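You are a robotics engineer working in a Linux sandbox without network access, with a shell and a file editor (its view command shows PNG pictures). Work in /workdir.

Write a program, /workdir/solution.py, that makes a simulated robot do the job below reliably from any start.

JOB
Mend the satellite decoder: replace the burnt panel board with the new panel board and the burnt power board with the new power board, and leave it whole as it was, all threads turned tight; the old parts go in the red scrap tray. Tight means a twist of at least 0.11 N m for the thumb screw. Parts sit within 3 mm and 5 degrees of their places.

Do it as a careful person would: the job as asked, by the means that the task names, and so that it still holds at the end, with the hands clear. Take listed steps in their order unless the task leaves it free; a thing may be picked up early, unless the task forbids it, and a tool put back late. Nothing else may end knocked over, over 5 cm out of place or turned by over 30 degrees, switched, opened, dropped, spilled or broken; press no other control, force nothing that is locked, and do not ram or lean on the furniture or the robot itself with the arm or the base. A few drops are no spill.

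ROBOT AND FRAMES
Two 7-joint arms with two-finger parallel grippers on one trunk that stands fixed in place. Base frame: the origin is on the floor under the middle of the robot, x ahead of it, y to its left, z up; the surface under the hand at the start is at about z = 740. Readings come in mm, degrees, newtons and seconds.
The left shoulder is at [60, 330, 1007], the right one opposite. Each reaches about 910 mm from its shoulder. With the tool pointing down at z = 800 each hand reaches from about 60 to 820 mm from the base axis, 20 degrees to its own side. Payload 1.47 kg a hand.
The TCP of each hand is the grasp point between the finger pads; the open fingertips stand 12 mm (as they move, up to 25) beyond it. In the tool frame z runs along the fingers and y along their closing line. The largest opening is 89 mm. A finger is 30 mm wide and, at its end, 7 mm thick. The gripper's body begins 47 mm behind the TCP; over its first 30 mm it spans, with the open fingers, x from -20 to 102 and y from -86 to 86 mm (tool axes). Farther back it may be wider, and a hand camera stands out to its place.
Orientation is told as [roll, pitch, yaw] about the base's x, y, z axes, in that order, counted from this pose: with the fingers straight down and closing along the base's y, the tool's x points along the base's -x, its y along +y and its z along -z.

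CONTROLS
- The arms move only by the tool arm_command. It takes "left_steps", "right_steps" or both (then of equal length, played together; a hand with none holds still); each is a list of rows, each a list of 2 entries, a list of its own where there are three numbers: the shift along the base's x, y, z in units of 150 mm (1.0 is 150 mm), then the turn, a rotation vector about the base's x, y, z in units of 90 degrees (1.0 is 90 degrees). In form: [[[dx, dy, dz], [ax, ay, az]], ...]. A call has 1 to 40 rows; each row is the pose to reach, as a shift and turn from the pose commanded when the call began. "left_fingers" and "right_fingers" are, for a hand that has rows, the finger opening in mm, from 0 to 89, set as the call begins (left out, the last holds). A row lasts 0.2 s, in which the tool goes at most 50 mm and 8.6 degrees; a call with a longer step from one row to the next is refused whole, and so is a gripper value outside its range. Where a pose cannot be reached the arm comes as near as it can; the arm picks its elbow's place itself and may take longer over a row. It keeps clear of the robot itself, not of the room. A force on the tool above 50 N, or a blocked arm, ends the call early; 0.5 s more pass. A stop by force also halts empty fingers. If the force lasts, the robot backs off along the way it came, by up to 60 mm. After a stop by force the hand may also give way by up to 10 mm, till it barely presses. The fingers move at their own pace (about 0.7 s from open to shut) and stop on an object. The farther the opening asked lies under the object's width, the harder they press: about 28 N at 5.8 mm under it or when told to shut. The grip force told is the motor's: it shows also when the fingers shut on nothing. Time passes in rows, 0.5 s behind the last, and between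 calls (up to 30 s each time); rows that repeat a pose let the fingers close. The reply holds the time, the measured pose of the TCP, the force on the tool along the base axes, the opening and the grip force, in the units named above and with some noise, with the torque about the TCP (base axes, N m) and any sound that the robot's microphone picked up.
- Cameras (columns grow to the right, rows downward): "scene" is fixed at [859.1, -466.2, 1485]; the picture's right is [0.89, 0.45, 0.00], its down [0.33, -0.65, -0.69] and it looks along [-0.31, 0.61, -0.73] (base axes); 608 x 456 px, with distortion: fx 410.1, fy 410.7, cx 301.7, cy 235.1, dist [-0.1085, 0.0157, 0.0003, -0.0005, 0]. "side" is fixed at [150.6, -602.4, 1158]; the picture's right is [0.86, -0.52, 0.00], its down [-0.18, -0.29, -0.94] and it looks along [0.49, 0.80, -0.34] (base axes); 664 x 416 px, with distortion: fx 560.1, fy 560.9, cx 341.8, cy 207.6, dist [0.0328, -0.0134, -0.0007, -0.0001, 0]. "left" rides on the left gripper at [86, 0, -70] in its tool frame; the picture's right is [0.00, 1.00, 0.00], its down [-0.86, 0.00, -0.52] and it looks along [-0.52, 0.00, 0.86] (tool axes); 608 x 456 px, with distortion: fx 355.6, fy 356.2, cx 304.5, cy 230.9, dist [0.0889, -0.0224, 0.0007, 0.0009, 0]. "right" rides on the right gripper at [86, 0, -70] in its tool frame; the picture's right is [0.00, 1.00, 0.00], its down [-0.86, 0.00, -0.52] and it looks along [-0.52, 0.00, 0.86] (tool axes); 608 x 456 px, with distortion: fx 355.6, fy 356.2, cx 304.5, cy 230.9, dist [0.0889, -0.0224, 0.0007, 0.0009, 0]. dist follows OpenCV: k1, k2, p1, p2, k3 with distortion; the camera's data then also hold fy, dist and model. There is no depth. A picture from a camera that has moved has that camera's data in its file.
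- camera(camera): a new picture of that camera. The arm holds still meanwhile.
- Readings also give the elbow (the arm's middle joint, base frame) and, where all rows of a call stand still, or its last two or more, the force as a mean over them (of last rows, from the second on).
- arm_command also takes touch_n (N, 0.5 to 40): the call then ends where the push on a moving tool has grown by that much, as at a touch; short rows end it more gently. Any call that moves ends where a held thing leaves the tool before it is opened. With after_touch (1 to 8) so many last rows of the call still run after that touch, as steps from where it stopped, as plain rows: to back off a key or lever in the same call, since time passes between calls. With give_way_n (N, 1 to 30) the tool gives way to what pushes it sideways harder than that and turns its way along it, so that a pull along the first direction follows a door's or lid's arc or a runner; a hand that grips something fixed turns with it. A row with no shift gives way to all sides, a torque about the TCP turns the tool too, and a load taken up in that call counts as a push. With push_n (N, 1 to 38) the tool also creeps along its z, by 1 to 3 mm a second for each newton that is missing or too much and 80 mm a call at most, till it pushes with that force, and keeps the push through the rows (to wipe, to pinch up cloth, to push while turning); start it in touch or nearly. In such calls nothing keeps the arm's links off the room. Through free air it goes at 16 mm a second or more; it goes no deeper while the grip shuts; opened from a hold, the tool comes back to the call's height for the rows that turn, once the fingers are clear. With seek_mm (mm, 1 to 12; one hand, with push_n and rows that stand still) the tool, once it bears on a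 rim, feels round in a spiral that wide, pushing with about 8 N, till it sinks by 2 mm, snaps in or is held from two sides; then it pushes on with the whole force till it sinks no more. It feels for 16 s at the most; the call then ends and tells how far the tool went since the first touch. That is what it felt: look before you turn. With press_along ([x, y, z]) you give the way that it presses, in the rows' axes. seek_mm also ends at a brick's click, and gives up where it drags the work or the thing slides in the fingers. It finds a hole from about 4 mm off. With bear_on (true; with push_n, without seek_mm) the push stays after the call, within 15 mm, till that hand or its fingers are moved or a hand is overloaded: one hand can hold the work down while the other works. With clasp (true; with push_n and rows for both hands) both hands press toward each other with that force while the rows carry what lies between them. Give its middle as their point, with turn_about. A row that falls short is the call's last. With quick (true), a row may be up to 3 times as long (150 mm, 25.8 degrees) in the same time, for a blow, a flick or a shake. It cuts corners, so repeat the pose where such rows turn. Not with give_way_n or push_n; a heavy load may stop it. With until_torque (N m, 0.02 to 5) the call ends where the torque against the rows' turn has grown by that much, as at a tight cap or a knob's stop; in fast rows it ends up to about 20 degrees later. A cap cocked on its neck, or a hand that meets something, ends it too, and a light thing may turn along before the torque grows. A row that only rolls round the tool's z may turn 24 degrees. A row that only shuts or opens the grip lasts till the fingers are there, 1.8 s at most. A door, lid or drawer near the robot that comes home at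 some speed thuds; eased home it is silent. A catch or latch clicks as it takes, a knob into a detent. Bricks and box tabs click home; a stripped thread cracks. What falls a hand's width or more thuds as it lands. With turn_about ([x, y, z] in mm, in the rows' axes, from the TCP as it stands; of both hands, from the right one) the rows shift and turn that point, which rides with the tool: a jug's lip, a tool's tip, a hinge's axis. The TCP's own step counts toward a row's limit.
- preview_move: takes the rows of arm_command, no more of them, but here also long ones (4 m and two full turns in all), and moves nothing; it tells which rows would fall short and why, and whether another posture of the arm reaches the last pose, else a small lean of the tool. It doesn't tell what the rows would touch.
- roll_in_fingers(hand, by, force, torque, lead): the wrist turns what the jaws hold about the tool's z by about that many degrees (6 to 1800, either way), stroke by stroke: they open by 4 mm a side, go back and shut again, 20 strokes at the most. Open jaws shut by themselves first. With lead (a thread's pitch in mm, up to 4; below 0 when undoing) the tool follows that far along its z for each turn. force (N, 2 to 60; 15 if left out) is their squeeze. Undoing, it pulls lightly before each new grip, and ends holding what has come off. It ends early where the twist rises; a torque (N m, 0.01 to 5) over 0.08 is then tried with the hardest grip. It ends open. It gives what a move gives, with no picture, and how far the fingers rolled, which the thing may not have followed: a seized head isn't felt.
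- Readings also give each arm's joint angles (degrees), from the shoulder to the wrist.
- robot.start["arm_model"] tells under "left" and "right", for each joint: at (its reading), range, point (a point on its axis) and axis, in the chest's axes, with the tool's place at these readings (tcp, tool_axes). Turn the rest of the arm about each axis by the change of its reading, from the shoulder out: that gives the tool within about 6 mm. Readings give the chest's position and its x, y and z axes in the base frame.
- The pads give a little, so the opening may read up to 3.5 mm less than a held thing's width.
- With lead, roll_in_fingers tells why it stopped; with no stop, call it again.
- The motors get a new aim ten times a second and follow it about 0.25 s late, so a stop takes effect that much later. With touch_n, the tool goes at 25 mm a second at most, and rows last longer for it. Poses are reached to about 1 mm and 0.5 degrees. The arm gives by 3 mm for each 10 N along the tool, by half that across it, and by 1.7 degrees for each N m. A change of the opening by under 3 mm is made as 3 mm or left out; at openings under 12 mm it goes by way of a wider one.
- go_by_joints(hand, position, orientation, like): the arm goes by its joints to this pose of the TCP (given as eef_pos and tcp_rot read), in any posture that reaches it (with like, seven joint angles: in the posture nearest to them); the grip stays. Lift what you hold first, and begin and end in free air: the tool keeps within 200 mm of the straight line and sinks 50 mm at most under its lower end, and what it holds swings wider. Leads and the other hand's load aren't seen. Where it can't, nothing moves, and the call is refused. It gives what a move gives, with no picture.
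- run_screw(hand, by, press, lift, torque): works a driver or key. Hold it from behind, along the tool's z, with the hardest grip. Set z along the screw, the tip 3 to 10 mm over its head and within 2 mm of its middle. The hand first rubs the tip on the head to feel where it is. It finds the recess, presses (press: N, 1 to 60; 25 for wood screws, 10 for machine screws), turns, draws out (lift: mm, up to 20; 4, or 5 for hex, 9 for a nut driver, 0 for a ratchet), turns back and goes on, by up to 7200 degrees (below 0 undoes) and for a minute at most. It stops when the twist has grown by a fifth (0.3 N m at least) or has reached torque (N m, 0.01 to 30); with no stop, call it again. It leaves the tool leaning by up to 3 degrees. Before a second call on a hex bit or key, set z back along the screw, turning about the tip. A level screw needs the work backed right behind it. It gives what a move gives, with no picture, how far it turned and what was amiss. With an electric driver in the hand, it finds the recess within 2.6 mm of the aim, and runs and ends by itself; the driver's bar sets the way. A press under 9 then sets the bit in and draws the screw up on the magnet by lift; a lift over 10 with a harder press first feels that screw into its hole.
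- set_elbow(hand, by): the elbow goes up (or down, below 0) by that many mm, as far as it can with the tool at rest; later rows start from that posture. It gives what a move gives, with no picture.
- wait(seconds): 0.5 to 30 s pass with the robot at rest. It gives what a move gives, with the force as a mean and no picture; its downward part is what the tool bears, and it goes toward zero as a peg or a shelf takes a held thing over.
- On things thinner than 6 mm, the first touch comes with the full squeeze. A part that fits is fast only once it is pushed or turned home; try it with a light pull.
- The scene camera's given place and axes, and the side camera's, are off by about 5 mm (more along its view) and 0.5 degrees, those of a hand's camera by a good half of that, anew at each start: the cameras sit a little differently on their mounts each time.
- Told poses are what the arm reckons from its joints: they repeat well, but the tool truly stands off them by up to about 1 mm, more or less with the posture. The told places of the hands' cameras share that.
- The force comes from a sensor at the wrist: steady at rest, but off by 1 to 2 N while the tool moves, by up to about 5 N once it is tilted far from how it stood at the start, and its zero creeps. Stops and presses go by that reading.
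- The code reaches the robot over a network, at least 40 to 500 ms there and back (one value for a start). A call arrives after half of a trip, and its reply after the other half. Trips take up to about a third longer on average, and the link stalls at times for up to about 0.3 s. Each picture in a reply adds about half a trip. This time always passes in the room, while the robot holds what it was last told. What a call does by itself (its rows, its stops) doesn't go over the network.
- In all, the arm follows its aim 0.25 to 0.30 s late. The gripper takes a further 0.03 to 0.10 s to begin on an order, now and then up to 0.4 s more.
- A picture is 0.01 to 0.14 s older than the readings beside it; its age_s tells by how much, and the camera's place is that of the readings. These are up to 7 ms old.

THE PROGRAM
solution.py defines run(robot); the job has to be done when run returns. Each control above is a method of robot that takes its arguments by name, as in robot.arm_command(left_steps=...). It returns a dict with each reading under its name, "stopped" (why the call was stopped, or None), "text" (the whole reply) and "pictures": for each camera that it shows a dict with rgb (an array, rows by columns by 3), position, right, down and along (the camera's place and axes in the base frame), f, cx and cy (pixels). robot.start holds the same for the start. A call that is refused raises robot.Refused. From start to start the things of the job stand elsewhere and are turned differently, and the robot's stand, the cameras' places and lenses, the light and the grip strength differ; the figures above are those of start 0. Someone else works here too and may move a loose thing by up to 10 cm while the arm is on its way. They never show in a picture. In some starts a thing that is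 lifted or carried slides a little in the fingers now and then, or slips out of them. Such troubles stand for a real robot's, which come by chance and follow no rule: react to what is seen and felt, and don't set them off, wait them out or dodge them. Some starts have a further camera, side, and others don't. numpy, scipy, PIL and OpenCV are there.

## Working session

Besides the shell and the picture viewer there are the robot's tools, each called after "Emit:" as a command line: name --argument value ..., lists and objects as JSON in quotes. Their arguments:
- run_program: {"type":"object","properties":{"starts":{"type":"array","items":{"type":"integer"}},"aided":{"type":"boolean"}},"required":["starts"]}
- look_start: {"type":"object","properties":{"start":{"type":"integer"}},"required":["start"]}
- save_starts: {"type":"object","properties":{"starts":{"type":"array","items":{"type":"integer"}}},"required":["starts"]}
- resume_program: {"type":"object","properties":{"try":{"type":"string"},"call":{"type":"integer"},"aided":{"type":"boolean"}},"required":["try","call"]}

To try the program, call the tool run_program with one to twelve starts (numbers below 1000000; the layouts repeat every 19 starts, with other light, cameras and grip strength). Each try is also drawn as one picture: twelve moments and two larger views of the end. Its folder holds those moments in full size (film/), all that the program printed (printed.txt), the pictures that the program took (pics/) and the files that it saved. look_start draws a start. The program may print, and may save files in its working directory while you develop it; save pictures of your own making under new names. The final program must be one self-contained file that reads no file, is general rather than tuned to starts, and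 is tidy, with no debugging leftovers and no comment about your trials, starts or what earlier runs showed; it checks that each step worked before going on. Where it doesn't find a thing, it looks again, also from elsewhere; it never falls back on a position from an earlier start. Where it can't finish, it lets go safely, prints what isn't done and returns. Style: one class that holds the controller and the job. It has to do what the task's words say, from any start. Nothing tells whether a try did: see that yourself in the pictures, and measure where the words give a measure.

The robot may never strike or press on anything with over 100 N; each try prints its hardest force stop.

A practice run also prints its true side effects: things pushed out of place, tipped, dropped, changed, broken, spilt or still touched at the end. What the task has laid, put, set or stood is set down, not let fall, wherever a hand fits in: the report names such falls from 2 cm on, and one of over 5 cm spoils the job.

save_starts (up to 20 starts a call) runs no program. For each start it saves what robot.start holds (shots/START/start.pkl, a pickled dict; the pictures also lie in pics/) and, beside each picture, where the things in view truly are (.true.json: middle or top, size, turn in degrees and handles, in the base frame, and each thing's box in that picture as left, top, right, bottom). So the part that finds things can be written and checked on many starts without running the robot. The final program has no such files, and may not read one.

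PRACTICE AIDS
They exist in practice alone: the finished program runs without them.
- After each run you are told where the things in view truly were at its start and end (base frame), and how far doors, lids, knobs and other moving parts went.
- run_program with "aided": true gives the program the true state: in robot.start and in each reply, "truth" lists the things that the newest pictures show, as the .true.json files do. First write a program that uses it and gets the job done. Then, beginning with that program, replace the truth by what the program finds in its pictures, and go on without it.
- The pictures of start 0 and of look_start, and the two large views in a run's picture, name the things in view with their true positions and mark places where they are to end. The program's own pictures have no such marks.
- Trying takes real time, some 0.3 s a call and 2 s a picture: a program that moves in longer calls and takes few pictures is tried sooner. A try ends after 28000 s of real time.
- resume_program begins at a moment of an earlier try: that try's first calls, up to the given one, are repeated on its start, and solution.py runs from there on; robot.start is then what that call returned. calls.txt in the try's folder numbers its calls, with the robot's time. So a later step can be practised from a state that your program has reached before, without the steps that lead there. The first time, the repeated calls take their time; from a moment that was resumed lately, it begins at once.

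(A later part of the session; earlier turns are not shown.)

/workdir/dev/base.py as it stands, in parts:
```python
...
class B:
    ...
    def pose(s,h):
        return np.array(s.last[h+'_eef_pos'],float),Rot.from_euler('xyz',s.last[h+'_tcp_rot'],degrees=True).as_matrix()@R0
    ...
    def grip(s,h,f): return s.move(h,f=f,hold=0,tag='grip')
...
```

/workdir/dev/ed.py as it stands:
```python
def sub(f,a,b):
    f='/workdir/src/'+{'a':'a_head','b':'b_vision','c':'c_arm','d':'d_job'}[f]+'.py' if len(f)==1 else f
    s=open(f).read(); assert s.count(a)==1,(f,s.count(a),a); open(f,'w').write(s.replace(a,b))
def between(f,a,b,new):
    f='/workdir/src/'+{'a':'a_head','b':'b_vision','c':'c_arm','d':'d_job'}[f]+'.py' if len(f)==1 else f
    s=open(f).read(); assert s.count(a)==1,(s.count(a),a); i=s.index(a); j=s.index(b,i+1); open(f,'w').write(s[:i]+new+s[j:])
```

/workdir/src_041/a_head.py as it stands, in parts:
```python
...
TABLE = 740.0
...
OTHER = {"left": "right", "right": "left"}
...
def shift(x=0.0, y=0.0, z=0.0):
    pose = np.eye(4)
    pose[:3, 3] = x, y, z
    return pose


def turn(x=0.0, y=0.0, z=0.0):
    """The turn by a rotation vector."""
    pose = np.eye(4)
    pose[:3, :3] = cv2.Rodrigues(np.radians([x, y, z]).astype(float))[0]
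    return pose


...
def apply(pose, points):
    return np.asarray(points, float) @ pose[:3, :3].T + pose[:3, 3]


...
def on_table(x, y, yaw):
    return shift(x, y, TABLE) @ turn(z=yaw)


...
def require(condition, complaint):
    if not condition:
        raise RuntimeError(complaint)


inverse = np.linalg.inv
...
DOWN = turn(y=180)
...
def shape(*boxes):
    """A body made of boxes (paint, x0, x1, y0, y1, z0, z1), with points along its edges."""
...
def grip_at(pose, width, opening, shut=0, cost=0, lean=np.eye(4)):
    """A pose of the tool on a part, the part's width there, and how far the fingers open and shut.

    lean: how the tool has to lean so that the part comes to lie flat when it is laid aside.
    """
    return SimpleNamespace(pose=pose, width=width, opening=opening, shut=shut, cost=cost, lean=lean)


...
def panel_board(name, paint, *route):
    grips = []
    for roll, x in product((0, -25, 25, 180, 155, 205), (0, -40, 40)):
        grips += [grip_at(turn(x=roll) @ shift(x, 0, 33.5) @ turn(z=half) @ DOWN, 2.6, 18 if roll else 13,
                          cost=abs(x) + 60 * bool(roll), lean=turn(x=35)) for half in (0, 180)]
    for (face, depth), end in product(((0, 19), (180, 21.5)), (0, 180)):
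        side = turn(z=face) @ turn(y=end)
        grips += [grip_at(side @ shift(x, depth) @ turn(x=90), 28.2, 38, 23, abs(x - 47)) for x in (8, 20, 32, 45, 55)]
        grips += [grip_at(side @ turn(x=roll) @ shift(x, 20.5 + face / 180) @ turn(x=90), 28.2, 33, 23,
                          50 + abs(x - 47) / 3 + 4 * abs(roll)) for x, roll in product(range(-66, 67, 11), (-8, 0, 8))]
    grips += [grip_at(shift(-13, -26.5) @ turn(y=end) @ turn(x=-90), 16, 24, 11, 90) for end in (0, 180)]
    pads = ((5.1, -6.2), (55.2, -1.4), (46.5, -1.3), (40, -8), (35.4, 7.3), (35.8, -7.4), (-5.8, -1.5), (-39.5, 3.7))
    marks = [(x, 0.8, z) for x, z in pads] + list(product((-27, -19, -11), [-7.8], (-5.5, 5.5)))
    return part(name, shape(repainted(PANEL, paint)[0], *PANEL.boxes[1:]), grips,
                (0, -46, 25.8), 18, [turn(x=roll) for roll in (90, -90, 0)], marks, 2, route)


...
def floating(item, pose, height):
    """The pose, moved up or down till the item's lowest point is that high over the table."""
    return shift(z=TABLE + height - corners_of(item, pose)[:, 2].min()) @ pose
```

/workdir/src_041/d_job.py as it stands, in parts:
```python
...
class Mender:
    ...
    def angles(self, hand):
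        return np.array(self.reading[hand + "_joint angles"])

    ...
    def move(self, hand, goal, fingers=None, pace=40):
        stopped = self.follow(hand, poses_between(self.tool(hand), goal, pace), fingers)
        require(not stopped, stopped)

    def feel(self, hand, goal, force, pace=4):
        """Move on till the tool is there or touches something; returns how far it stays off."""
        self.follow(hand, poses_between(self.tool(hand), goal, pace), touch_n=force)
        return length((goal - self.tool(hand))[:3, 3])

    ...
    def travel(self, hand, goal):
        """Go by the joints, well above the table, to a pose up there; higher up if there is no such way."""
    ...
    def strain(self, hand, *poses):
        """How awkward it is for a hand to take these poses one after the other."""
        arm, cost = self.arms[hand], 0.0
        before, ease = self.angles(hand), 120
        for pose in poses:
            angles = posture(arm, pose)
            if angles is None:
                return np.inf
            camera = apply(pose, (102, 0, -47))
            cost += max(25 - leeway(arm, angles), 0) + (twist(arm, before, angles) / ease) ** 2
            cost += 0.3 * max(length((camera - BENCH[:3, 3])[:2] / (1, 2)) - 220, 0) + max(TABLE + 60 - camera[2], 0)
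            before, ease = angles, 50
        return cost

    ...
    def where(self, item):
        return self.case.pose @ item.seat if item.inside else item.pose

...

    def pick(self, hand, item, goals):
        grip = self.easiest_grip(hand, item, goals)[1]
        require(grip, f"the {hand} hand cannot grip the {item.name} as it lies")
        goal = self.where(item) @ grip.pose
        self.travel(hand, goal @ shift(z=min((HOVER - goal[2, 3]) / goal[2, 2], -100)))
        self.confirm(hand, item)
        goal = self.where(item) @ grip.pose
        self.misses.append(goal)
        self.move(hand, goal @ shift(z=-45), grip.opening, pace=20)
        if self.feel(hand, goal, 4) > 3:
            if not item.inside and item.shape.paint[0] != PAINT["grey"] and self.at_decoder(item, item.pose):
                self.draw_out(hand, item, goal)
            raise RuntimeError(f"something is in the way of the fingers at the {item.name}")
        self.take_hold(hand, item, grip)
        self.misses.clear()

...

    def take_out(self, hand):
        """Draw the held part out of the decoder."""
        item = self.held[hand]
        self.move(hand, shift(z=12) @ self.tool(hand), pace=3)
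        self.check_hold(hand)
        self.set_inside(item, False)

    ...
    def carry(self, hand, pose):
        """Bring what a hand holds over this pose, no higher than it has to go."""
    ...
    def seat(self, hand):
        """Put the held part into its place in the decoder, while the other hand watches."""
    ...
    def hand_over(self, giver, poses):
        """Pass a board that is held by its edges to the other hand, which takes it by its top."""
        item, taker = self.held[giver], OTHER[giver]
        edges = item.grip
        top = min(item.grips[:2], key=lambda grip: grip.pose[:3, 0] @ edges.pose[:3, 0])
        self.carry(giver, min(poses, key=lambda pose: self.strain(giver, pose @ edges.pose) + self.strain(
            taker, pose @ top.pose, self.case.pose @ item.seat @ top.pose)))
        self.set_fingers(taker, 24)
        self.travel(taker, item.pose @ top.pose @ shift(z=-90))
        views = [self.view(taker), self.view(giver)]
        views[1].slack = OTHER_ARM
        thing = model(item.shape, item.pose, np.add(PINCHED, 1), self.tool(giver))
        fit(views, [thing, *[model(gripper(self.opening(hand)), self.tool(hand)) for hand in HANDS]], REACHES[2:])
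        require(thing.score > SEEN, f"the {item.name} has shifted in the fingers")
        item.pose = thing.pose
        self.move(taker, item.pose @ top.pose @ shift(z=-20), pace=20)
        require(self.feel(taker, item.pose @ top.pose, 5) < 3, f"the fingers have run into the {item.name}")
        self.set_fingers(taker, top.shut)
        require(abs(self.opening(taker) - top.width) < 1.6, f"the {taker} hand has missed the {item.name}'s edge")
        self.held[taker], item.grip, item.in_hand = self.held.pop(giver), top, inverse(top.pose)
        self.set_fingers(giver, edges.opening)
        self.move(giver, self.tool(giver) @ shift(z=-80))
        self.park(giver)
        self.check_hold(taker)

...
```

```bash
cd /workdir && W=150 dev/lg 041_start71 120 232 'swing|look>|fit confirm|scrap tray|rise|clear_hands' | head -80
```

```text
120 t292 pick>feel r 403.7 -19.5 800.0 | 0 0 -90 F -0.2 0.1 0.3 Tz 0.0 w 12.5 0 q 2 -47 
121 t293 take_hold>set_fingers r 403.7 -19.5 800.0 | 0 0 -90 F 0.1 -0.1 0.3 Tz 0.0 w 2.3 24 q 2 -47 
 T burnt panel board [(401, -19, 765, -90, 2)]
122 t295 take_out>move r 403.7 -19.7 811.7 | 0 0 -90 F -0.2 -0.3 0.3 Tz -0.02 w 2.3 24 q 2 -47 
 T burnt panel board [(401, -19, 777, -90, 2)]
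123 t296 carry>move r 404.1 -19.5 845.2 | 0 0 -90 F -0.3 -0.1 -0.1 Tz -0.01 w 2.3 24 q 2 -47 
 T burnt panel board [(401, -19, 810, -90, 2)]
124 t299 carry_along>carry r 334.4 -18.6 813.8 | 0 0 -91 F -0.6 -0.6 0.2 Tz 0.0 w 2.3 24 q 6 -40 
 T burnt panel board [(331, -19, 779, -90, 2)]
125 t302 call>drop r 333.8 -133.1 813.8 | 0 0 -91 F -0.1 -0.4 0.1 Tz 0.0 w 2.3 25 q -1 -54 
 T burnt panel board [(331, -133, 778, -91, 2)]
126 t304 call>drop r 333.8 -132.9 813.8 | 0 0 -91 F -0.4 -0.5 0.0 Tz 0.01 w 12.9 0 q -1 -54 
 T burnt panel board [(277, -132, 744, -90, 90)]
127 t305 call>drop r 333.7 -133.1 843.7 | 0 0 -91 F -0.1 -0.3 0.2 Tz -0.01 w 12.9 0 q 0 -54 
128 t306 call>drop r 333.8 -133.0 843.6 | 0 0 -91 F 0.0 -0.2 0.0 Tz -0.01 w 0.0 23 q 0 -54 
DROP 128 burnt panel board 12 21
!!!!! 128 RuntimeError('the right hand has no proper hold of the burnt panel board')
===== draw the hands clear 128
===== put the burnt panel board in the tray 132
 recognise burnt panel board 3 5s 1.10 0.33 [ 276.8 -131.9 740.8] yaw -89.8 tilt [-90. -0.]
 recognise burnt panel board 3 5s 1.19 0.40 [ 276.9 -131.8 740.8] yaw -89.7 tilt [-90. -0.]
150 t352 pick>move r 276.3 -86.3 807.5 | 0 0 -90 F 0.0 -0.3 0.2 Tz -0.01 w 37.4 0 q 1 -42 
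151 t356 pick>feel r 277.4 -86.9 764.4 | 0 0 -90 F -0.6 -0.5 0.8 Tz -0.01 w 37.4 0 q 1 -42 TOUCH
152 t357 take_hold>set_fingers r 279.1 -86.0 767.1 | 0 0 -90 F 1.1 -0.8 5.3 Tz 0.03 w 24.2 3 q 1 -42 
 T burnt panel board [(277, -131, 745, -90, 86)]
!!!!! 152 RuntimeError('the right hand has no proper hold of the burnt panel board')
===== draw the hands clear 152
 T burnt panel board [(277, -131, 744, -90, 90)]
===== put the burnt panel board in the tray 156
 recognise burnt panel board 3 4s 1.18 0.40 [ 276.2 -131.2 740.8] yaw -89.5 tilt [-90. -0.]
168 t388 pick>move r 276.5 -98.6 807.1 | 0 0 -90 F -0.2 -0.2 0.2 Tz -0.01 w 37.8 0 q 1 -43 
169 t391 pick>feel r 275.7 -98.6 764.5 | 0 0 -90 F -0.7 0.2 1.2 Tz 0.0 w 37.8 0 q 1 -43 TOUCH
170 t392 take_hold>set_fingers r 277.1 -97.9 767.1 | 0 0 -90 F 0.7 -1.3 5.6 Tz 0.03 w 24.2 4 q 1 -43 
 T burnt panel board [(275, -131, 745, -89, 86)]
!!!!! 170 RuntimeError('the right hand has no proper hold of the burnt panel board')
===== draw the hands clear 170
 T burnt panel board [(275, -130, 745, -89, 86)]
 T burnt panel board [(274, -130, 744, -89, 90)]
===== put the burnt panel board in the tray 174
 recognise burnt panel board 3 5s 1.18 0.39 [ 273.7 -130.4 740.8] yaw -89.4 tilt [-90. -0.]
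186 t426 pick>move r 274.2 -175.6 806.0 | 0 -1 91 F -0.2 -0.3 0.6 Tz 0.0 w 37.8 0 q 3 122 
187 t429 pick>feel r 274.3 -176.0 764.9 | 0 -1 90 F -0.8 -0.3 1.8 Tz -0.02 w 37.8 0 q 3 121 TOUCH
!!!!! 187 RuntimeError('something is in the way of the fingers at the burnt panel board')
===== draw the hands clear 187
===== put the burnt panel board in the tray 192
 recognise burnt panel board 3 5s 1.18 0.39 [ 273.7 -130.3 740.8] yaw -89.5 tilt [-90. 0.]
204 t467 pick>move r 273.8 -162.8 806.4 | 1 -1 91 F -0.4 0.0 0.0 Tz -0.01 w 37.4 0 q 3 124 
205 t470 pick>feel r 274.6 -162.5 764.5 | 0 -1 91 F -0.8 -0.4 1.1 Tz -0.01 w 37.4 0 q 4 124 TOUCH
!!!!! 205 RuntimeError('something is in the way of the fingers at the burnt panel board')
===== draw the hands clear 205
===== put the burnt panel board in the tray 210
 recognise burnt panel board 3 5s 1.18 0.40 [ 273.5 -130.5 740.8] yaw -89.4 tilt [-90. -0.]
222 t510 pick>move r 273.4 -151.0 808.0 | 0 0 90 F -0.2 0.0 0.0 Tz 0.0 w 37.4 0 q 4 128 
223 t514 pick>feel r 274.1 -149.8 764.5 | 0 0 90 F -0.5 0.3 0.5 Tz 0.0 w 37.4 0 q 5 128 TOUCH
224 t515 take_hold>set_fingers r 274.3 -149.9 764.9 | 0 0 90 F -1.1 -0.3 3.5 Tz 0.0 w 28.1 16 q 5 128 
 T burnt panel board [(274, -130, 744, -90, 90)]
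225 t516 carry>move r 274.2 -149.8 789.9 | 0 0 90 F -0.4 -0.1 -0.3 Tz -0.01 w 28.1 15 q 5 128 
 T burnt panel board [(274, -130, 769, -90, 90)]
 T burnt panel board [(274, -131, 869, -90, 90)]
 T burnt panel board [(649, -239, 889, 90, 90)]
228 t524 carry>move r 650.0 -220.8 839.5 | 0 0 -90 F -0.7 0.1 0.9 Tz 0.0 w 21.1 0 q 2 -79 stopped in row 3 (right hand): the held thing left the tool;
 T burnt panel board [(632, -235, 748, 107, 90)]
!!!!! 228 RuntimeError('stopped in row 3 (right hand): the held thing left the tool; the commanded pose is now the measured one')
===== draw the hands clear 228
===== put the burnt panel board in the tray 232
```

```bash
cd /workdir && cat > /tmp/e.py <<'E'
from ed import *
between('a','    for (face, depth), end in product(','    pads = ','''    for face, end in product((0, 180), repeat=2):
        side = turn(z=face) @ turn(y=end)
        grips += [grip_at(side @ shift(x, 19) @ turn(x=90), 28.2, 38, 23, abs(x - 47)) for x in (8, 20, 32, 45, 55)]
        grips += [grip_at(side @ turn(x=roll) @ shift(x, 20.5) @ turn(x=90), 28.2, 33, 23,
                          50 + abs(x - 47) / 3 + 4 * abs(roll)) for x, roll in product(range(-66, 67, 11), (-8, 0, 8))]
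    grips += [grip_at(shift(x, -26.5) @ turn(y=end) @ turn(x=-90), 16, 24, 10, abs(x + 13))
              for x, end in product((-25, -13), (0, 180))]
''')
sub('d','before, ease = self.angles(hand), 120','before, ease = self.angles(hand), 50 if hand in self.held else 120')
sub('d','''        top = min(item.grips[:2], key=lambda grip: grip.pose[:3, 0] @ edges.pose[:3, 0])
''','''        top = min((grip for grip in item.grips[:6] if abs(grip.pose[0, 3] - edges.pose[0, 3]) > 39),
                  key=lambda grip: grip.cost + grip.pose[:3, 0] @ edges.pose[:3, 0])
''')
E
PYTHONPATH=$PYTHONPATH:/workdir/dev python /tmp/e.py; sed -n '/def panel_board/,/^def power/p' src/a_head.py; cat dev/ed.py; W=150 dev/lg 041_start71 272 293
```

```text
def panel_board(name, paint, *route):
    grips = []
    for roll, x in product((0, -25, 25, 180, 155, 205), (0, -40, 40)):
        grips += [grip_at(turn(x=roll) @ shift(x, 0, 33.5) @ turn(z=half) @ DOWN, 2.6, 18 if roll else 13,
                          cost=abs(x) + 60 * bool(roll), lean=turn(x=35)) for half in (0, 180)]
    for face, end in product((0, 180), repeat=2):
        side = turn(z=face) @ turn(y=end)
        grips += [grip_at(side @ shift(x, 19) @ turn(x=90), 28.2, 38, 23, abs(x - 47)) for x in (8, 20, 32, 45, 55)]
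        grips += [grip_at(side @ turn(x=roll) @ shift(x, 20.5) @ turn(x=90), 28.2, 33, 23,
                          50 + abs(x - 47) / 3 + 4 * abs(roll)) for x, roll in product(range(-66, 67, 11), (-8, 0, 8))]
    grips += [grip_at(shift(x, -26.5) @ turn(y=end) @ turn(x=-90), 16, 24, 10, abs(x + 13))
              for x, end in product((-25, -13), (0, 180))]
    pads = ((5.1, -6.2), (55.2, -1.4), (46.5, -1.3), (40, -8), (35.4, 7.3), (35.8, -7.4), (-5.8, -1.5), (-39.5, 3.7))
    marks = [(x, 0.8, z) for x, z in pads] + list(product((-27, -19, -11), [-7.8], (-5.5, 5.5)))
    return part(name, shape(repainted(PANEL, paint)[0], *PANEL.boxes[1:]), grips,
                (0, -46, 25.8), 18, [turn(x=roll) for roll in (90, -90, 0)], marks, 2, route)


def power_board(name, paint, *route):
def sub(f,a,b):
    f='/workdir/src/'+{'a':'a_head','b':'b_vision','c':'c_arm','d':'d_job'}[f]+'.py' if len(f)==1 else f
    s=open(f).read(); assert s.count(a)==1,(f,s.count(a),a); open(f,'w').write(s.replace(a,b))
def between(f,a,b,new):
    f='/workdir/src/'+{'a':'a_head','b':'b_vision','c':'c_arm','d':'d_job'}[f]+'.py' if len(f)==1 else f
    s=open(f).read(); assert s.count(a)==1,(s.count(a),a); i=s.index(a); j=s.index(b,i+1); open(f,'w').write(s[:i]+new+s[j:])
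272 t612 travel>swing r 472.1 -392.0 1107.4 | 0 18 -45 F -0.2 -0.2 -0.2 Tz -0.02 w 12.9 0 q -3 -148 
===== fit the new panel board 272
273 t614 travel>swing l 333.6 150.9 905.1 | 0 0 15 F -0.3 -0.2 -0.5 Tz 0.0 w 51.9 0 q 0 -131 
274 t616 look>set_fingers l 333.6 150.8 905.0 | 0 0 15 F -0.3 0.0 -0.6 Tz 0.0 w 88.9 0 q 0 -132 
276 t618 travel>swing l 335.3 150.0 905.3 | 0 0 105 F -0.2 0.0 -0.7 Tz 0.0 w 88.9 0 q 1 -42 
278 t622 travel>swing l 335.6 151.9 905.4 | 0 0 -135 F 0.0 -0.2 -0.4 Tz 0.0 w 88.9 0 q 2 77 
 recognise new panel board 3 4s 1.15 0.24 [317.1 150.3 747.8] yaw -88.9 tilt [90. -0.]
280 t628 travel>swing l 467.4 11.3 1004.2 | 0 0 -120 F -0.3 -0.1 -0.8 Tz 0.0 w 88.9 0 q 7 99 
 recognise decoder 1 1s 0.98 0.35 [451.1 -20.6 740.2] yaw -90.7 tilt [0.1 0. ]
282 t635 travel>swing l 317.7 105.2 890.0 | 0 0 91 F -0.4 -0.3 -0.6 Tz 0.0 w 88.9 0 q 0 -48 
 fit confirm 1.00 [317.3 150.6 747.9] yaw -88.8 tilt [89.5 -0.2] moved [-0.3 0.1 -0.2] [-0.5 0.1 0.3]
 fit confirm 1.00 [317.3 150.2 748. ] yaw -88.8 tilt [89.5 -0.2] moved [ 0.4 0.1 -0.1] [ 0. -0. -0.1]
284 t637 pick>move l 319.2 106.4 812.1 | 1 0 91 F -0.3 -0.2 -0.7 Tz 0.0 w 37.4 0 q -1 -49 
285 t640 pick>feel l 318.8 104.8 767.4 | 0 0 91 F -0.2 -0.5 -0.5 Tz 0.0 w 37.4 0 q 0 -49 
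286 t641 take_hold>set_fingers l 318.8 104.8 767.5 | 0 0 91 F 0.0 -0.5 -0.6 Tz 0.0 w 28.1 16 q 0 -49 
 T new panel board [(318, 151, 744, -89, 90)]
287 t642 carry>move l 318.8 104.9 792.7 | 0 0 91 F -0.2 -0.3 -0.8 Tz 0.0 w 28.1 17 q 0 -48 
 T new panel board [(318, 151, 770, -89, 90)]
288 t647 hand_over>carry l 454.0 136.5 821.2 | 45 0 120 F 0.2 2.0 0.8 Tz 0.18 w 28.1 16 q -9 -64 
 T new panel board [(417, 169, 805, -61, 46)]
289 t648 hand_over>set_fingers r 472.2 -391.8 1107.4 | 0 18 -45 F -0.6 0.4 0.0 Tz 0.0 w 24.2 0 q -3 -149 
290 t652 travel>swing r 342.8 125.2 894.0 | 46 0 -60 F -0.5 -0.1 -0.6 Tz 0.0 w 24.2 0 q 3 22 
 fit hand_over 1.00 [420.1 168.8 807.3] yaw -60.5 tilt [45.7 0.3] moved [ 0.6 -0. -0.4] [ 0.4 -0.1 -0.4]
293 t654 hand_over>move r 387.7 149.9 844.7 | 45 0 -61 F -0.7 0.3 -0.4 Tz -0.06 w 24.2 0 q -2 32 
```

```bash
cd /workdir && cat > /tmp/e.py <<'E'
from ed import *
between('a','    grips += [grip_at(shift(x, -26.5)','    pads = ','''    grips.append(grip_at(shift(-13, -26.5) @ turn(y=180) @ turn(x=-90), 16, 24, 10))  # by the display
''')
between('d','    def hand_over(','        self.carry(giver,','''    def hand_over(self, giver):
        """Pick up the new panel board and pass it to the other hand, which takes it by its top."""
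        item, taker = self.new_panel, OTHER[giver]
        flat, face = abs(item.pose[2, 1]) > 0.9 and item.pose[2, 3] < TABLE + 13, 0 if item.pose[2, 1] > 0 else 180
        poses = [floating(item, on_table(420, 170, yaw) @ turn(x=45) @ turn(z=face), 62) for yaw in range(-60, 61, 15)]
        self.pick(giver, item, poses)
        edges = item.grip
        top = next((grip for grip in item.grips[:6] if ((inverse(edges.pose) @ grip.pose)[0, ::3] < (0, -43)).all()), None)
        require(flat and top, f"the {item.name} has to be laid down and gripped anew")
''')
between('d','''            flat = abs(item.pose[2, 1]) > 0.9 and item.pose[2, 3] < TABLE + 13
''','            self.seat(OTHER[hand])','''            self.hand_over(hand)
''')
E
PYTHONPATH=$PYTHONPATH:/workdir/dev python /tmp/e.py; python build.py dev resume=041_start76:133 last=7 && cat dev/show.py dev/zoom.py; W=150 dev/lg 041_start65 205 234
```

```text
from vt import *
import zlib
def getf(run,n):
    kind,V,T=pickle.loads(zlib.decompress(open(f'/workdir/runs/{run}/f_{int(n):03d}.pkl','rb').read()))
    for v in V: v.image=v.image.astype(np.float32); v.open=v.open.astype(np.float32)
    return kind,V,T
if __name__=='__main__':
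    ims=[];L=[]
    for a in sys.argv[1:]:
        if 'start' in a: run=a; continue
        kind,V,T=getf(run,a)
        for v in V: ims.append(draw(v,T)); L.append(f'{run} {a} {kind} '+' '.join(f'{t.score:.2f}' for t in T))
    sheet(ims,3 if len(ims)!=4 and len(ims)>2 else 2,'a',L)
from show import *
def zoom(v,T,t=0,size=(600,450),marks=True):
    px=project(v,apply(T[t].pose,T[t].shape.corners.reshape(-1,3)))[0]; px=np.clip(px,0,(607,455)); c=(px.min(0)+px.max(0))/2; e=px.max(0)-px.min(0)+30
    k=int(np.clip(min(size[0]/e[0],size[1]/e[1]),1,8))
    im=draw(v,T if marks else [],k); im=cv2.copyMakeBorder(im,size[1],size[1],size[0],size[0],cv2.BORDER_CONSTANT)
    x,y=(c*k+np.array(size)/2).astype(int); return im[y:y+size[1],x:x+size[0]]
if __name__=='__main__':
    ims=[];L=[]
    for a in sys.argv[1:]:
        if 'start' in a: run=a; continue
        n,*vs=a.split(':'); kind,V,T=getf(run,n)
        for i,v in enumerate(V):
            if vs and str(i) not in vs[0]: continue
            ims.append(zoom(v,T,marks=not(vs and 'n' in vs[0]))); L.append(f'{run} {a} {kind} '+' '.join(f'{t.score:.2f}' for t in T))
    sheet(ims,3 if len(ims)!=4 and len(ims)>2 else 2,'a',L)
 fit hand_over 0.96 [420.6 168.1 808.2] yaw -59.7 tilt [45. -0.9] moved [ 2. 0.7 -0. ] [ 0.1 -0.2 0.7]
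207 t464 hand_over>move r 387.8 150.2 846.3 | 45 -1 -60 F -0.4 -0.7 0.1 Tz 0.03 w 24.0 0 q -1 28 
208 t466 hand_over>feel r 400.1 156.6 832.1 | 45 -1 -60 F -0.5 -0.3 0.2 Tz -0.01 w 24.0 0 q -1 30 
209 t467 hand_over>set_fingers r 399.7 156.2 831.5 | 45 -1 -60 F -0.7 -0.2 0.2 Tz -0.05 w 2.6 24 q -1 31 
210 t468 hand_over>set_fingers l 453.7 137.3 821.2 | 45 0 120 F -0.7 0.7 0.2 Tz 0.11 w 38.1 0 q 8 -60 
 T new panel board [(418, 168, 806, -60, 45)]
211 t470 hand_over>move l 503.2 165.7 877.7 | 45 0 120 F -0.9 0.6 0.2 Tz 0.11 w 38.1 0 q 7 -58 
 T new panel board [(418, 168, 805, -60, 45)]
212 t471 rise>move l 502.3 165.6 889.5 | 45 0 120 F -0.7 0.6 0.0 Tz 0.1 w 38.1 0 q 7 -57 
213 t473 travel>swing l 472.0 392.1 1107.4 | 0 18 45 F -0.9 0.6 0.0 Tz 0.06 w 38.1 0 q 1 -148 
214 t476 carry_along>carry r 334.3 150.1 813.6 | 0 0 -90 F 0.1 0.3 -0.4 Tz -0.01 w 2.6 25 q 21 -20 
 T new panel board [(331, 151, 780, -90, 1)]
215 t481 carry_along>carry r 333.4 -20.8 813.8 | 0 0 -90 F -0.3 0.4 -0.1 Tz -0.02 w 2.6 25 q 22 -39 
 T new panel board [(330, -19, 780, -90, 1)]
216 t484 call>drop r 395.6 -20.3 843.2 | 0 0 -90 F -0.1 0.2 0.0 Tz -0.01 w 2.6 25 q 19 -44 
 T new panel board [(393, -19, 809, -90, 0)]
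217 t485 call>drop r 395.2 -20.5 843.3 | 0 0 -90 F -0.1 0.3 0.3 Tz -0.02 w 12.8 0 q 19 -44 
 T new panel board [(387, -19, 757, -90, 36)]
218 t486 call>drop r 395.2 -20.5 873.3 | 0 0 -90 F 0.2 0.1 0.0 Tz -0.02 w 12.8 0 q 19 -46 
219 t487 call>drop r 395.2 -20.5 873.3 | 0 0 -90 F 0.0 0.3 0.0 Tz -0.02 w 0.0 23 q 19 -46 
DROP 219 new panel board 8 10
!!!!! 219 RuntimeError('the right hand has no proper hold of the new panel board')
===== draw the hands clear 219
220 t488 clear_hands>set_fingers l 472.3 391.6 1107.3 | 0 18 45 F -0.7 0.8 0.2 Tz 0.06 w 51.8 0 q 1 -148 
221 t489 let_go>set_fingers r 395.2 -20.5 873.3 | 0 0 -90 F 0.0 0.4 0.0 Tz -0.02 w 12.8 0 q 19 -46 
222 t490 rise>move r 395.9 -20.3 889.8 | 0 0 -90 F -0.7 -0.1 -0.2 Tz -0.02 w 12.8 0 q 19 -46 
223 t493 travel>swing r 471.8 -391.9 1107.4 | 0 18 -45 F 0.4 -0.4 0.6 Tz -0.03 w 12.8 0 q -6 -148 
===== fit the new panel board 223
224 t496 travel>swing l 390.2 -20.9 905.4 | 0 0 15 F -0.9 0.7 0.1 Tz 0.0 w 51.8 0 q 4 -118 
225 t497 look>set_fingers l 390.4 -20.1 905.4 | 0 0 15 F -0.8 0.4 0.1 Tz 0.01 w 89.0 0 q 4 -118 
227 t500 travel>swing l 392.6 -21.2 905.6 | 0 0 105 F -0.8 0.6 0.2 Tz 0.01 w 89.0 0 q 2 -28 
229 t503 travel>swing l 392.8 -18.5 905.2 | 0 0 -135 F -1.0 0.6 0.2 Tz 0.01 w 89.0 0 q -3 91 
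 recognise new panel board 3 5s 1.05 0.18 [389.4 -19.1 758.7] yaw -90.2 tilt [33.4 -0. ]
231 t511 travel>swing l 303.5 -18.3 890.4 | -33 0 90 F -0.9 0.6 0.2 Tz -0.05 w 89.0 0 q 3 15 
 fit confirm 1.00 [389.3 -18.9 758.8] yaw -90.2 tilt [33.1 -0.3] moved [-0.3 0. 0.1] [-0.3 -0.3 0.2]
 fit confirm 0.00 [389.3 -18.9 758.8] yaw -90.2 tilt [33.1 -0.3] moved [0. 0. 0.] [-0. -0. 0.]
!!!!! 232 RuntimeError('the new panel board is not where it was')
===== draw the hands clear 232
233 t512 clear_hands>set_fingers l 303.4 -18.2 890.3 | -33 0 90 F -0.9 0.7 0.2 Tz -0.04 w 89.0 0 q 3 15 
234 t517 travel>swing l 472.2 392.1 1107.1 | 0 18 45 F -0.9 0.8 0.3 Tz 0.06 w 89.0 0 q 2 -148 
```

Emit:
resume_program --try "041_start76" --call 133 --aided true

```text
start 76: the program ran to its end; ended at 421 s after 29 calls; force stops 0; side effects: none; picture: runs/042_start76/film.png
truly, at the start (base frame, mm): decoder base middle [670.0, 196.0, 763.0], turned -86.0 degrees; new power board middle [433.0, 212.0, 752.0], turned 124.0 degrees; new panel board middle [549.0, 444.0, 744.0], turned 152.0 degrees; vented cover middle [670.0, 196.0, 774.0], turned -86.0 degrees; thumb screw middle [721.0, 297.0, 789.0], turned -86.0 degrees; thumb screw middle [733.0, 101.0, 789.0], turned -86.0 degrees; red scrap tray top [653.0, -124.0, 744.0], turned -168.0 degrees; scrap tray middle [653.0, -124.0, 754.0], turned -168.0 degrees
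truly, at the end (base frame, mm): decoder base middle [423.0, -19.0, 763.0], turned -90.0 degrees; new power board middle [433.0, 212.0, 752.0], turned 124.0 degrees; new panel board middle [549.0, 444.0, 744.0], turned 152.0 degrees; vented cover middle [637.0, 85.0, 766.0], turned -90.0 degrees; link plug middle [473.0, -239.0, 745.0], turned -90.0 degrees; thumb screw middle [692.0, 184.0, 780.0], turned -53.0 degrees; thumb screw middle [693.0, -12.0, 780.0], turned -51.0 degrees; burnt panel board middle [635.0, -130.0, 748.0], turned 11.0 degrees; burnt power board middle [438.0, 36.0, 766.0], turned -90.0 degrees; red scrap tray top [653.0, -124.0, 744.0], turned -168.0 degrees; scrap tray middle [653.0, -124.0, 754.0], turned -168.0 degrees; decoder leaflet middle [901.0, 85.0, 873.0], turned -83.0 degrees
The decoder is mended.
clock 420.7 calls 162
```

```bash
cd /workdir && for l in runs/0*/log.txt; do grep -q "held thing left" $l || continue; awk -v r=$(echo $l | cut -d/ -f2) '/^=====/{step=$0} /take_hold>set_fingers|hand_over>set_fingers/{t0=substr($2,2); n0=$1} /held thing left/{ sub(/===== /,"",step); print r, substr(step,1,28), "|", $3, "calls", $1-n0, "dt", substr($2,2)-t0, "z", $7}' $l; done | sort -k2,5 | uniq -f1 | head -70
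```

```text
028_start20 bring the decoder within rea | RuntimeError('stopped calls -24 dt -33 z (left
028_start20 bring the decoder within rea | move_decoder>carry>move calls 1 dt 1 z 839.7
033_start39 bring the decoder within rea | RuntimeError('stopped calls -24 dt -29 z (left
033_start39 bring the decoder within rea | move_decoder>carry>move calls 1 dt 1 z 839.4
037_start60 bring the decoder within rea | fetch_decoder>move_decoder>carry calls 2 dt 4 z 840.0
018_start2 fit the new panel board 137 | fit_panel>hand_over>carry calls 2 dt 4 z 828.1
028_start12 fit the new panel board 135 | seat>line_up>carry calls 4 dt 13 z 843.9
028_start22 fit the new panel board 134 | seat>line_up>carry calls 4 dt 14 z 844.3
037_start60 fit the new panel board 143 | put_in>hand_over>carry calls 2 dt 8 z 793.1
039_start70 fit the new panel board 181 | put_in>hand_over>carry calls 2 dt 5 z 800.6
041_start66 fit the new panel board 241 | line_up>carry_along>carry calls 5 dt 16 z 813.9
026_start12 fit the new power board 209 | put_in>seat>carry calls 2 dt 6 z 836.8
026_start22 fit the new power board 232 | put_in>seat>carry calls 2 dt 4 z 820.3
037_start53 fit the new power board 206 | RuntimeError('stopped calls -214 dt -459 z (left
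037_start53 fit the new power board 206 | put_in>seat>move calls 11 dt 19 z 807.0
037_start63 fit the new power board 210 | seat>line_up>carry calls 2 dt 4 z 835.6
033_start36 put the burnt panel board in | RuntimeError('stopped calls -121 dt -309 z (right
033_start36 put the burnt panel board in | RuntimeError('stopped calls -136 dt -323 z (right
033_start36 put the burnt panel board in | scrap>take_out>move calls 1 dt 2 z 811.3
033_start36 put the burnt panel board in | scrap>take_out>move calls 1 dt 2 z 811.4
037_start42 put the burnt panel board in | action>scrap>carry calls 3 dt 7 z 843.8
041_start66 put the burnt panel board in | scrap>carry_along>carry calls 3 dt 6 z 834.6
041_start71 put the burnt panel board in | RuntimeError('stopped calls -224 dt -487 z (right
041_start71 put the burnt panel board in | scrap>carry>move calls 4 dt 9 z 839.5
041_start76 put the burnt panel board in | action>scrap>carry calls 6 dt 16 z 843.9
033_start36 put the burnt power board in | RuntimeError('stopped calls -288 dt -591 z held
033_start36 put the burnt power board in | carry>travel>swing calls 3 dt 6 z 927.1
023_start14 put the cover back 252 | RuntimeError('stopped calls -261 dt -473 z (right
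023_start14 put the cover back 252 | seat>carry>move calls 1 dt 1 z 839.0
026_start20 put the cover back 233 | put_in>seat>carry calls 2 dt 3 z 862.5
026_start25 put the cover back 250 | RuntimeError('stopped calls -260 dt -530 z (right
026_start25 put the cover back 250 | seat>carry>move calls 1 dt 2 z 862.4
034_start36 put the cover back 232 | seat>line_up>slide_cover calls 6 dt 13 z 813.1
039_start70 put the cover back 316 | seat>line_up>slide_cover calls 6 dt 12 z 813.8
019_start2 take the cover off 41 | action>take_cover_off>carry calls 4 dt 9 z 862.3
023_start12 take the cover off 41 | RuntimeError('stopped calls -88 dt -228 z (right
023_start12 take the cover off 41 | take_cover_off>take_out>move calls 2 dt 4 z 833.7
026_start22 take the cover off 41 | action>take_cover_off>carry calls 4 dt 8 z 839.0
027_start20 take the cover off 41 | RuntimeError('stopped calls -88 dt -241 z (right
027_start20 take the cover off 41 | take_cover_off>slide_cover>move calls 3 dt 5 z 829.0
027_start22 take the cover off 41 | RuntimeError('stopped calls -88 dt -249 z (right
027_start22 take the cover off 41 | take_cover_off>slide_cover>move calls 3 dt 5 z 829.0
031_start8 take the cover off 41 | action>take_cover_off>slide_cover calls 2 dt 4 z 840.4
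034_start42 take the cover off 41 | take_cover_off>carry_cover>slide_cover calls 2 dt 4 z 825.5
```

```bash
cd /workdir && cat > /tmp/e.py <<'E'
from ed import *
sub('d','''    def pick(self, hand, item, goals):
''','''    def pick(self, hand, item, goals):
        if self.behind_front_plate(item):
            self.tip_back(hand)
            raise RuntimeError(f"the {item.name} had to be tipped away from the front plate")
''')
sub('d','''    def take_out(self, hand):
''','''    def behind_front_plate(self, item):
        """Whether a board stands in the decoder with its top edge too near to the front plate for a finger."""
        corners = apply(inverse(self.case.pose) @ self.where(item), item.shape.corners[0])
        return (np.abs(corners[np.argsort(corners[:, 2])[4:]].mean(0) - (0, -66, 30)) < (50, 8, 10)).all()

    def tip_back(self, hand):
        """Push such a board upright with the shut fingers, then pull its top edge back under their tips."""
        tool = min((self.case.pose @ shift(-22, 15, 24.3) @ turn(z=yaw) @ DOWN for yaw in (90, -90)),
                   key=lambda pose: self.strain(hand, pose))
        path = [shift(*self.case.pose[:3, 1:3] @ place) @ tool for place in (
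            (-48, 130), (-48, 50), (-48, 9), (-63, 9), (-60, 9), (-60, 40), (-67, 40), (-67, 30))]
        self.travel(hand, path[0])
        self.move(hand, path[1], 0, pace=15)
        for pose in path[2:]:
            self.feel(hand, pose, 2.5)
        self.move(hand, shift(*self.case.pose[:3, 1:3] @ (13, -1.5)) @ self.tool(hand), pace=2)

    def take_out(self, hand):
''')
E
PYTHONPATH=$PYTHONPATH:/workdir/dev python /tmp/e.py; python build.py dev resume=041_start65:223 last=8 troubles=5
```

```text
(no output)
```

Emit:
resume_program --try "041_start65" --call 223 --aided true

```text
start 65: the program ran to its end; ended at 690 s after 103 calls; force stops 0; side effects: none; picture: runs/043_start65/film.png
truly, at the start (base frame, mm): decoder base middle [621.0, 140.0, 763.0], turned -124.0 degrees; new power board middle [423.0, 182.0, 752.0], turned 113.0 degrees; new panel board middle [679.0, 433.0, 744.0], turned 68.0 degrees; vented cover middle [622.0, 140.0, 774.0], turned -124.0 degrees; thumb screw middle [724.0, 189.0, 789.0], turned -124.0 degrees; thumb screw middle [615.0, 26.0, 789.0], turned -124.0 degrees; red scrap tray top [650.0, -210.0, 744.0], turned -90.0 degrees; scrap tray middle [650.0, -210.0, 754.0], turned -90.0 degrees
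truly, at the end (base frame, mm): decoder base middle [451.0, -21.0, 763.0], turned -90.0 degrees; new power board middle [423.0, 182.0, 752.0], turned 113.0 degrees; new panel board middle [400.0, -20.0, 765.0], turned -90.0 degrees; vented cover middle [626.0, 13.0, 764.0], turned -90.0 degrees; link plug middle [473.0, -239.0, 745.0], turned -90.0 degrees; thumb screw middle [683.0, 111.0, 779.0], turned -52.0 degrees; thumb screw middle [682.0, -85.0, 779.0], turned -50.0 degrees; burnt panel board middle [605.0, -231.0, 748.0], turned -89.0 degrees; burnt power board middle [467.0, 35.0, 766.0], turned -90.0 degrees; red scrap tray top [650.0, -210.0, 744.0], turned -90.0 degrees; scrap tray middle [650.0, -210.0, 754.0], turned -90.0 degrees; decoder leaflet middle [867.0, 113.0, 873.0], turned -91.0 degrees
The decoder is mended.
clock 689.3 calls 326
```

```bash
cd /workdir && W=150 dev/lg 043_start65 223 330 'swing|look>|fit confirm|scrap tray|rise|clear_hands' | head -90
```

```text
 T decoder base [(451, -21, 763, -90, 0)]
 T new power board [(423, 182, 752, 113, 0)]
 T new panel board [(387, -19, 757, -90, 36)]
 T vented cover [(626, 13, 764, -90, 0)]
 T thumb screw [(683, 111, 779, -52, 0), (682, -85, 779, -50, 0)]
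 T fence unit panel [(565, -650, 766, -90, 0)]
 T burnt panel board [(605, -231, 748, -89, 90)]
 T burnt power board [(467, 35, 766, -90, 0)]
 T link plug [(473, -239, 745, -90, 21)]
 recognise new panel board 3 5s 1.06 0.16 [389.4 -19.3 758.5] yaw -90.4 tilt [33.9 0.1]
232 t512 tip_back>move l 416.0 1.5 814.5 | 0 0 -180 F -1.0 0.7 0.5 Tz 0.01 w 0.0 23 q 1 43 
233 t515 tip_back>feel l 414.9 1.1 773.8 | 0 0 180 F -0.8 0.7 0.4 Tz 0.01 w 0.0 22 q 1 44 
234 t516 tip_back>feel l 412.6 1.6 774.0 | 0 0 180 F -0.5 0.3 0.6 Tz 0.01 w 0.0 22 q 1 44 TOUCH
 T new panel board [(387, -19, 757, -90, 34)]
235 t517 tip_back>feel l 411.5 1.7 773.8 | 0 0 180 F -0.7 0.7 0.3 Tz 0.01 w 0.0 23 q 1 44 TOUCH
 T new panel board [(386, -20, 759, -90, 25)]
236 t519 tip_back>feel l 404.2 0.9 804.4 | 0 0 179 F -0.9 0.5 0.2 Tz 0.01 w 0.0 23 q 2 44 
237 t520 tip_back>feel l 396.1 1.4 804.0 | 0 0 180 F -0.6 0.7 0.3 Tz 0.01 w 0.0 22 q 2 45 
238 t522 tip_back>feel l 397.5 1.1 796.7 | 0 0 180 F -0.9 0.6 0.2 Tz 0.01 w 0.0 23 q 2 45 TOUCH
 T new panel board [(387, -20, 757, -90, 36)]
239 t524 tip_back>move l 410.0 1.4 795.4 | 0 0 180 F -1.0 0.7 0.2 Tz 0.01 w 0.0 22 q 2 44 
!!!!! 239 RuntimeError('the new panel board had to be tipped away from the front plate')
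===== draw the hands clear 239
===== fit the new panel board 244
 recognise new panel board 3 5s 1.05 0.17 [389.2 -19.8 758.8] yaw -90.3 tilt [33.8 -0.4]
253 t552 tip_back>move l 416.3 1.0 814.5 | 0 0 180 F -0.8 0.8 0.2 Tz 0.02 w 0.0 23 q -1 42 
254 t555 tip_back>feel l 415.4 1.7 773.3 | 0 0 179 F -0.8 0.6 0.3 Tz 0.01 w 0.0 22 q -1 42 
255 t556 tip_back>feel l 410.8 0.8 773.8 | 0 0 180 F -1.0 0.6 0.1 Tz 0.01 w 0.0 22 q -1 43 TOUCH
 T new panel board [(385, -21, 761, -89, 4)]
256 t557 tip_back>feel l 404.2 2.3 772.7 | 0 0 -180 F -0.8 0.7 0.4 Tz 0.01 w 0.0 23 q -1 44 
 T new panel board [(384, -21, 761, -89, 1)]
257 t560 tip_back>feel l 403.3 1.1 804.5 | 0 0 180 F -0.9 1.0 0.2 Tz 0.0 w 0.0 23 q 0 43 
 T new panel board [(384, -21, 761, -90, 1)]
258 t561 tip_back>feel l 397.1 1.2 803.9 | 0 0 -180 F -0.6 0.6 0.2 Tz 0.01 w 0.0 22 q 0 44 
259 t562 tip_back>feel l 397.7 0.9 798.8 | 0 0 180 F -1.0 0.8 0.7 Tz 0.01 w 0.0 23 q 0 44 TOUCH
260 t564 tip_back>move l 410.2 1.3 797.2 | 0 0 180 F -0.9 0.6 0.1 Tz 0.01 w 0.0 22 q 0 42 
 T new panel board [(391, -21, 761, -90, 26)]
!!!!! 260 RuntimeError('the new panel board had to be tipped away from the front plate')
===== draw the hands clear 260
 T new panel board [(390, -21, 761, -90, 30)]
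===== fit the new panel board 265
 recognise new panel board 3 5s 1.16 0.40 [392.1 -20.6 759.6] yaw -90.2 tilt [-31.3 0. ]
 T decoder leaflet [(867, 113, 873, -91, 0)]
275 t592 pick>move l 433.0 -33.4 825.9 | -32 0 -90 F -0.9 0.5 0.5 Tz 0.06 w 12.8 0 q 0 119 
276 t595 pick>feel l 409.7 -33.8 788.3 | -32 0 -90 F -0.7 0.6 0.7 Tz 0.06 w 12.8 0 q 1 118 
277 t596 take_hold>set_fingers l 409.8 -33.9 788.4 | -32 0 -90 F -0.7 0.5 1.0 Tz 0.05 w 2.6 24 q 1 119 
 T new panel board [(390, -21, 761, -90, 28)]
!!!!! 277 RuntimeError('the new panel board has to be laid down and gripped anew')
===== draw the hands clear 277
279 t599 carry>move l 410.0 -33.9 837.3 | -32 0 -90 F -0.7 0.5 0.3 Tz 0.05 w 2.6 24 q 1 120 
 T new panel board [(390, -21, 810, -90, 29)]
 T new panel board [(390, 278, 776, 180, 37)]
281 t606 set_down>lower l 378.3 295.4 778.8 | 35 0 -180 F -1.1 0.7 0.1 Tz 0.1 w 2.6 25 q -54 -59 TOUCH
 T new panel board [(391, 277, 750, -180, 39)]
282 t607 let_go>set_fingers l 378.4 295.4 778.9 | 35 0 -180 F -1.1 0.8 0.0 Tz 0.11 w 12.8 0 q -54 -59 
 T new panel board [(391, 279, 748, -180, 50)]
 T new panel board [(392, 282, 744, -180, 90)]
===== fit the new panel board 284
 recognise new panel board 3 3s 1.17 0.27 [390.7 281.6 747.8] yaw -179.9 tilt [90. 0.]
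 T control board [(390, -595, 756, -90, 0)]
 recognise decoder 1 2s 0.97 0.35 [448.6 -20.9 740. ] yaw -90.2 tilt [-0. 0.]
296 t635 pick>move l 436.4 282.0 811.9 | 0 0 -180 F -0.8 0.7 0.2 Tz 0.01 w 38.4 0 q -1 7 
297 t638 pick>feel l 436.7 282.1 766.4 | 1 0 -180 F -1.0 0.7 0.5 Tz 0.01 w 38.4 0 q 0 5 
298 t640 take_hold>set_fingers l 436.7 282.1 766.5 | 1 0 180 F -1.0 0.7 0.8 Tz 0.01 w 28.2 16 q 0 5 
 T new panel board [(391, 282, 744, 180, 90)]
299 t641 carry>move l 436.3 282.2 792.8 | 1 0 -180 F -0.8 0.8 -0.1 Tz 0.0 w 28.2 16 q 0 6 
 T new panel board [(391, 282, 771, 180, 90)]
300 t646 hand_over>carry l 387.7 204.3 797.2 | -45 0 -30 F -0.8 0.8 -0.3 Tz 0.13 w 28.2 16 q -6 118 
 T new panel board [(418, 167, 781, -31, 44)]
301 t647 hand_over>set_fingers r 471.9 -391.9 1107.4 | 0 18 -45 F -0.4 0.0 0.0 Tz -0.04 w 24.0 0 q -6 -148 
 fit hand_over 0.97 [418.1 171.2 783.8] yaw -30.9 tilt [44.7 0.8] moved [-2.4 -0. 0.1] [-0.3 -0.1 -1. ]
305 t652 hand_over>move r 399.9 138.2 822.8 | -45 -1 149 F -0.6 -0.5 0.4 Tz -0.05 w 24.0 0 q -2 -58 
306 t654 hand_over>feel r 406.6 151.1 807.7 | -45 -1 149 F -0.6 -0.9 0.4 Tz -0.02 w 24.0 0 q -3 -59 
307 t655 hand_over>set_fingers r 406.5 150.6 807.0 | -45 -1 149 F -1.0 -1.3 0.4 Tz 0.03 w 2.6 25 q -4 -59 
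 T new panel board [(418, 167, 782, -31, 44)]
308 t656 hand_over>set_fingers l 387.7 204.4 797.4 | -45 0 -30 F -0.9 0.8 0.2 Tz 0.13 w 38.1 0 q -6 118 
 T new panel board [(419, 168, 782, -31, 44)]
309 t658 hand_over>move l 415.8 253.1 853.9 | -45 0 -30 F -0.9 0.9 0.0 Tz 0.13 w 38.1 0 q -10 120 
 T new panel board [(419, 168, 782, -31, 45)]
312 t668 carry_along>carry r 333.8 149.5 819.0 | 0 0 90 F 0.4 0.2 -0.1 Tz -0.02 w 2.6 24 q 26 -18 
 T new panel board [(330, 148, 786, -90, 0)]
313 t673 carry_along>carry r 333.7 -20.7 812.8 | 0 0 90 F -0.3 0.2 -0.4 Tz -0.02 w 2.6 24 q 33 -21 
 T new panel board [(330, -23, 780, -90, 0)]
314 t675 line_up>carry r 402.7 -21.3 843.6 | 0 0 90 F 0.1 0.2 0.0 Tz -0.02 w 2.6 25 q 34 -28 
 T new panel board [(400, -23, 811, -90, 0)]
 T new panel board [(399, -23, 811, -90, 0)]
 fit measure 1.00 [402.4 -23.7 811.6] yaw -90.5 tilt [-0. 0.] moved [ 2.5 -0.2 1.4] [-0. -0.1 -0. ]
 fit measure 0.93 [449.6 -21.5 740.4] yaw -90.2 tilt [-0. 0.] moved [0.5 1. 0.4] [-0. 0. -0.]
 rel [ 2.4 -47.2 71.2] yaw -0.3 tilt [0. 0.]
319 t683 seat>move r 403.8 -19.0 823.3 | 0 0 90 F -0.1 -0.1 0.0 Tz -0.02 w 2.6 24 q 31 -29 
```

```bash
cd /workdir && cat > /tmp/e.py <<'E'
from ed import *
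sub('d','self.feel(hand, pose, 2.5)','self.feel(hand, pose, 7, pace=2.5)')
E
PYTHONPATH=$PYTHONPATH:/workdir/dev python /tmp/e.py; python build.py dev resume=041_start75:227 last=8 troubles=5
```

```text
(no output)
```

Emit:
resume_program --try "041_start75" --call 227 --aided true

```text
start 75: the program ran to its end; ended at 795 s after 82 calls; force stops 0; side effects: none; picture: runs/044_start75/film.png
truly, at the start (base frame, mm): decoder base middle [581.0, -36.0, 763.0], turned -39.0 degrees; new power board middle [688.0, 138.0, 752.0], turned -179.0 degrees; new panel board middle [500.0, 295.0, 744.0], turned 134.0 degrees; vented cover middle [581.0, -36.0, 774.0], turned -39.0 degrees; thumb screw middle [541.0, 70.0, 789.0], turned -39.0 degrees; thumb screw middle [693.0, -53.0, 789.0], turned -39.0 degrees; red scrap tray top [750.0, -360.0, 744.0], turned -90.0 degrees
truly, at the end (base frame, mm): decoder base middle [452.0, -18.0, 763.0], turned -90.0 degrees; new power board middle [688.0, 138.0, 752.0], turned -179.0 degrees; new panel board middle [401.0, -18.0, 765.0], turned -90.0 degrees; vented cover middle [628.0, -17.0, 764.0], turned -90.0 degrees; link plug middle [475.0, -240.0, 745.0], turned -90.0 degrees; thumb screw middle [684.0, 81.0, 779.0], turned -53.0 degrees; thumb screw middle [684.0, -115.0, 779.0], turned -50.0 degrees; burnt panel board middle [722.0, -380.0, 748.0], turned 90.0 degrees; burnt power board middle [469.0, 38.0, 766.0], turned -90.0 degrees; red scrap tray top [750.0, -360.0, 744.0], turned -90.0 degrees
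The decoder is mended.
clock 792.9 calls 309
```

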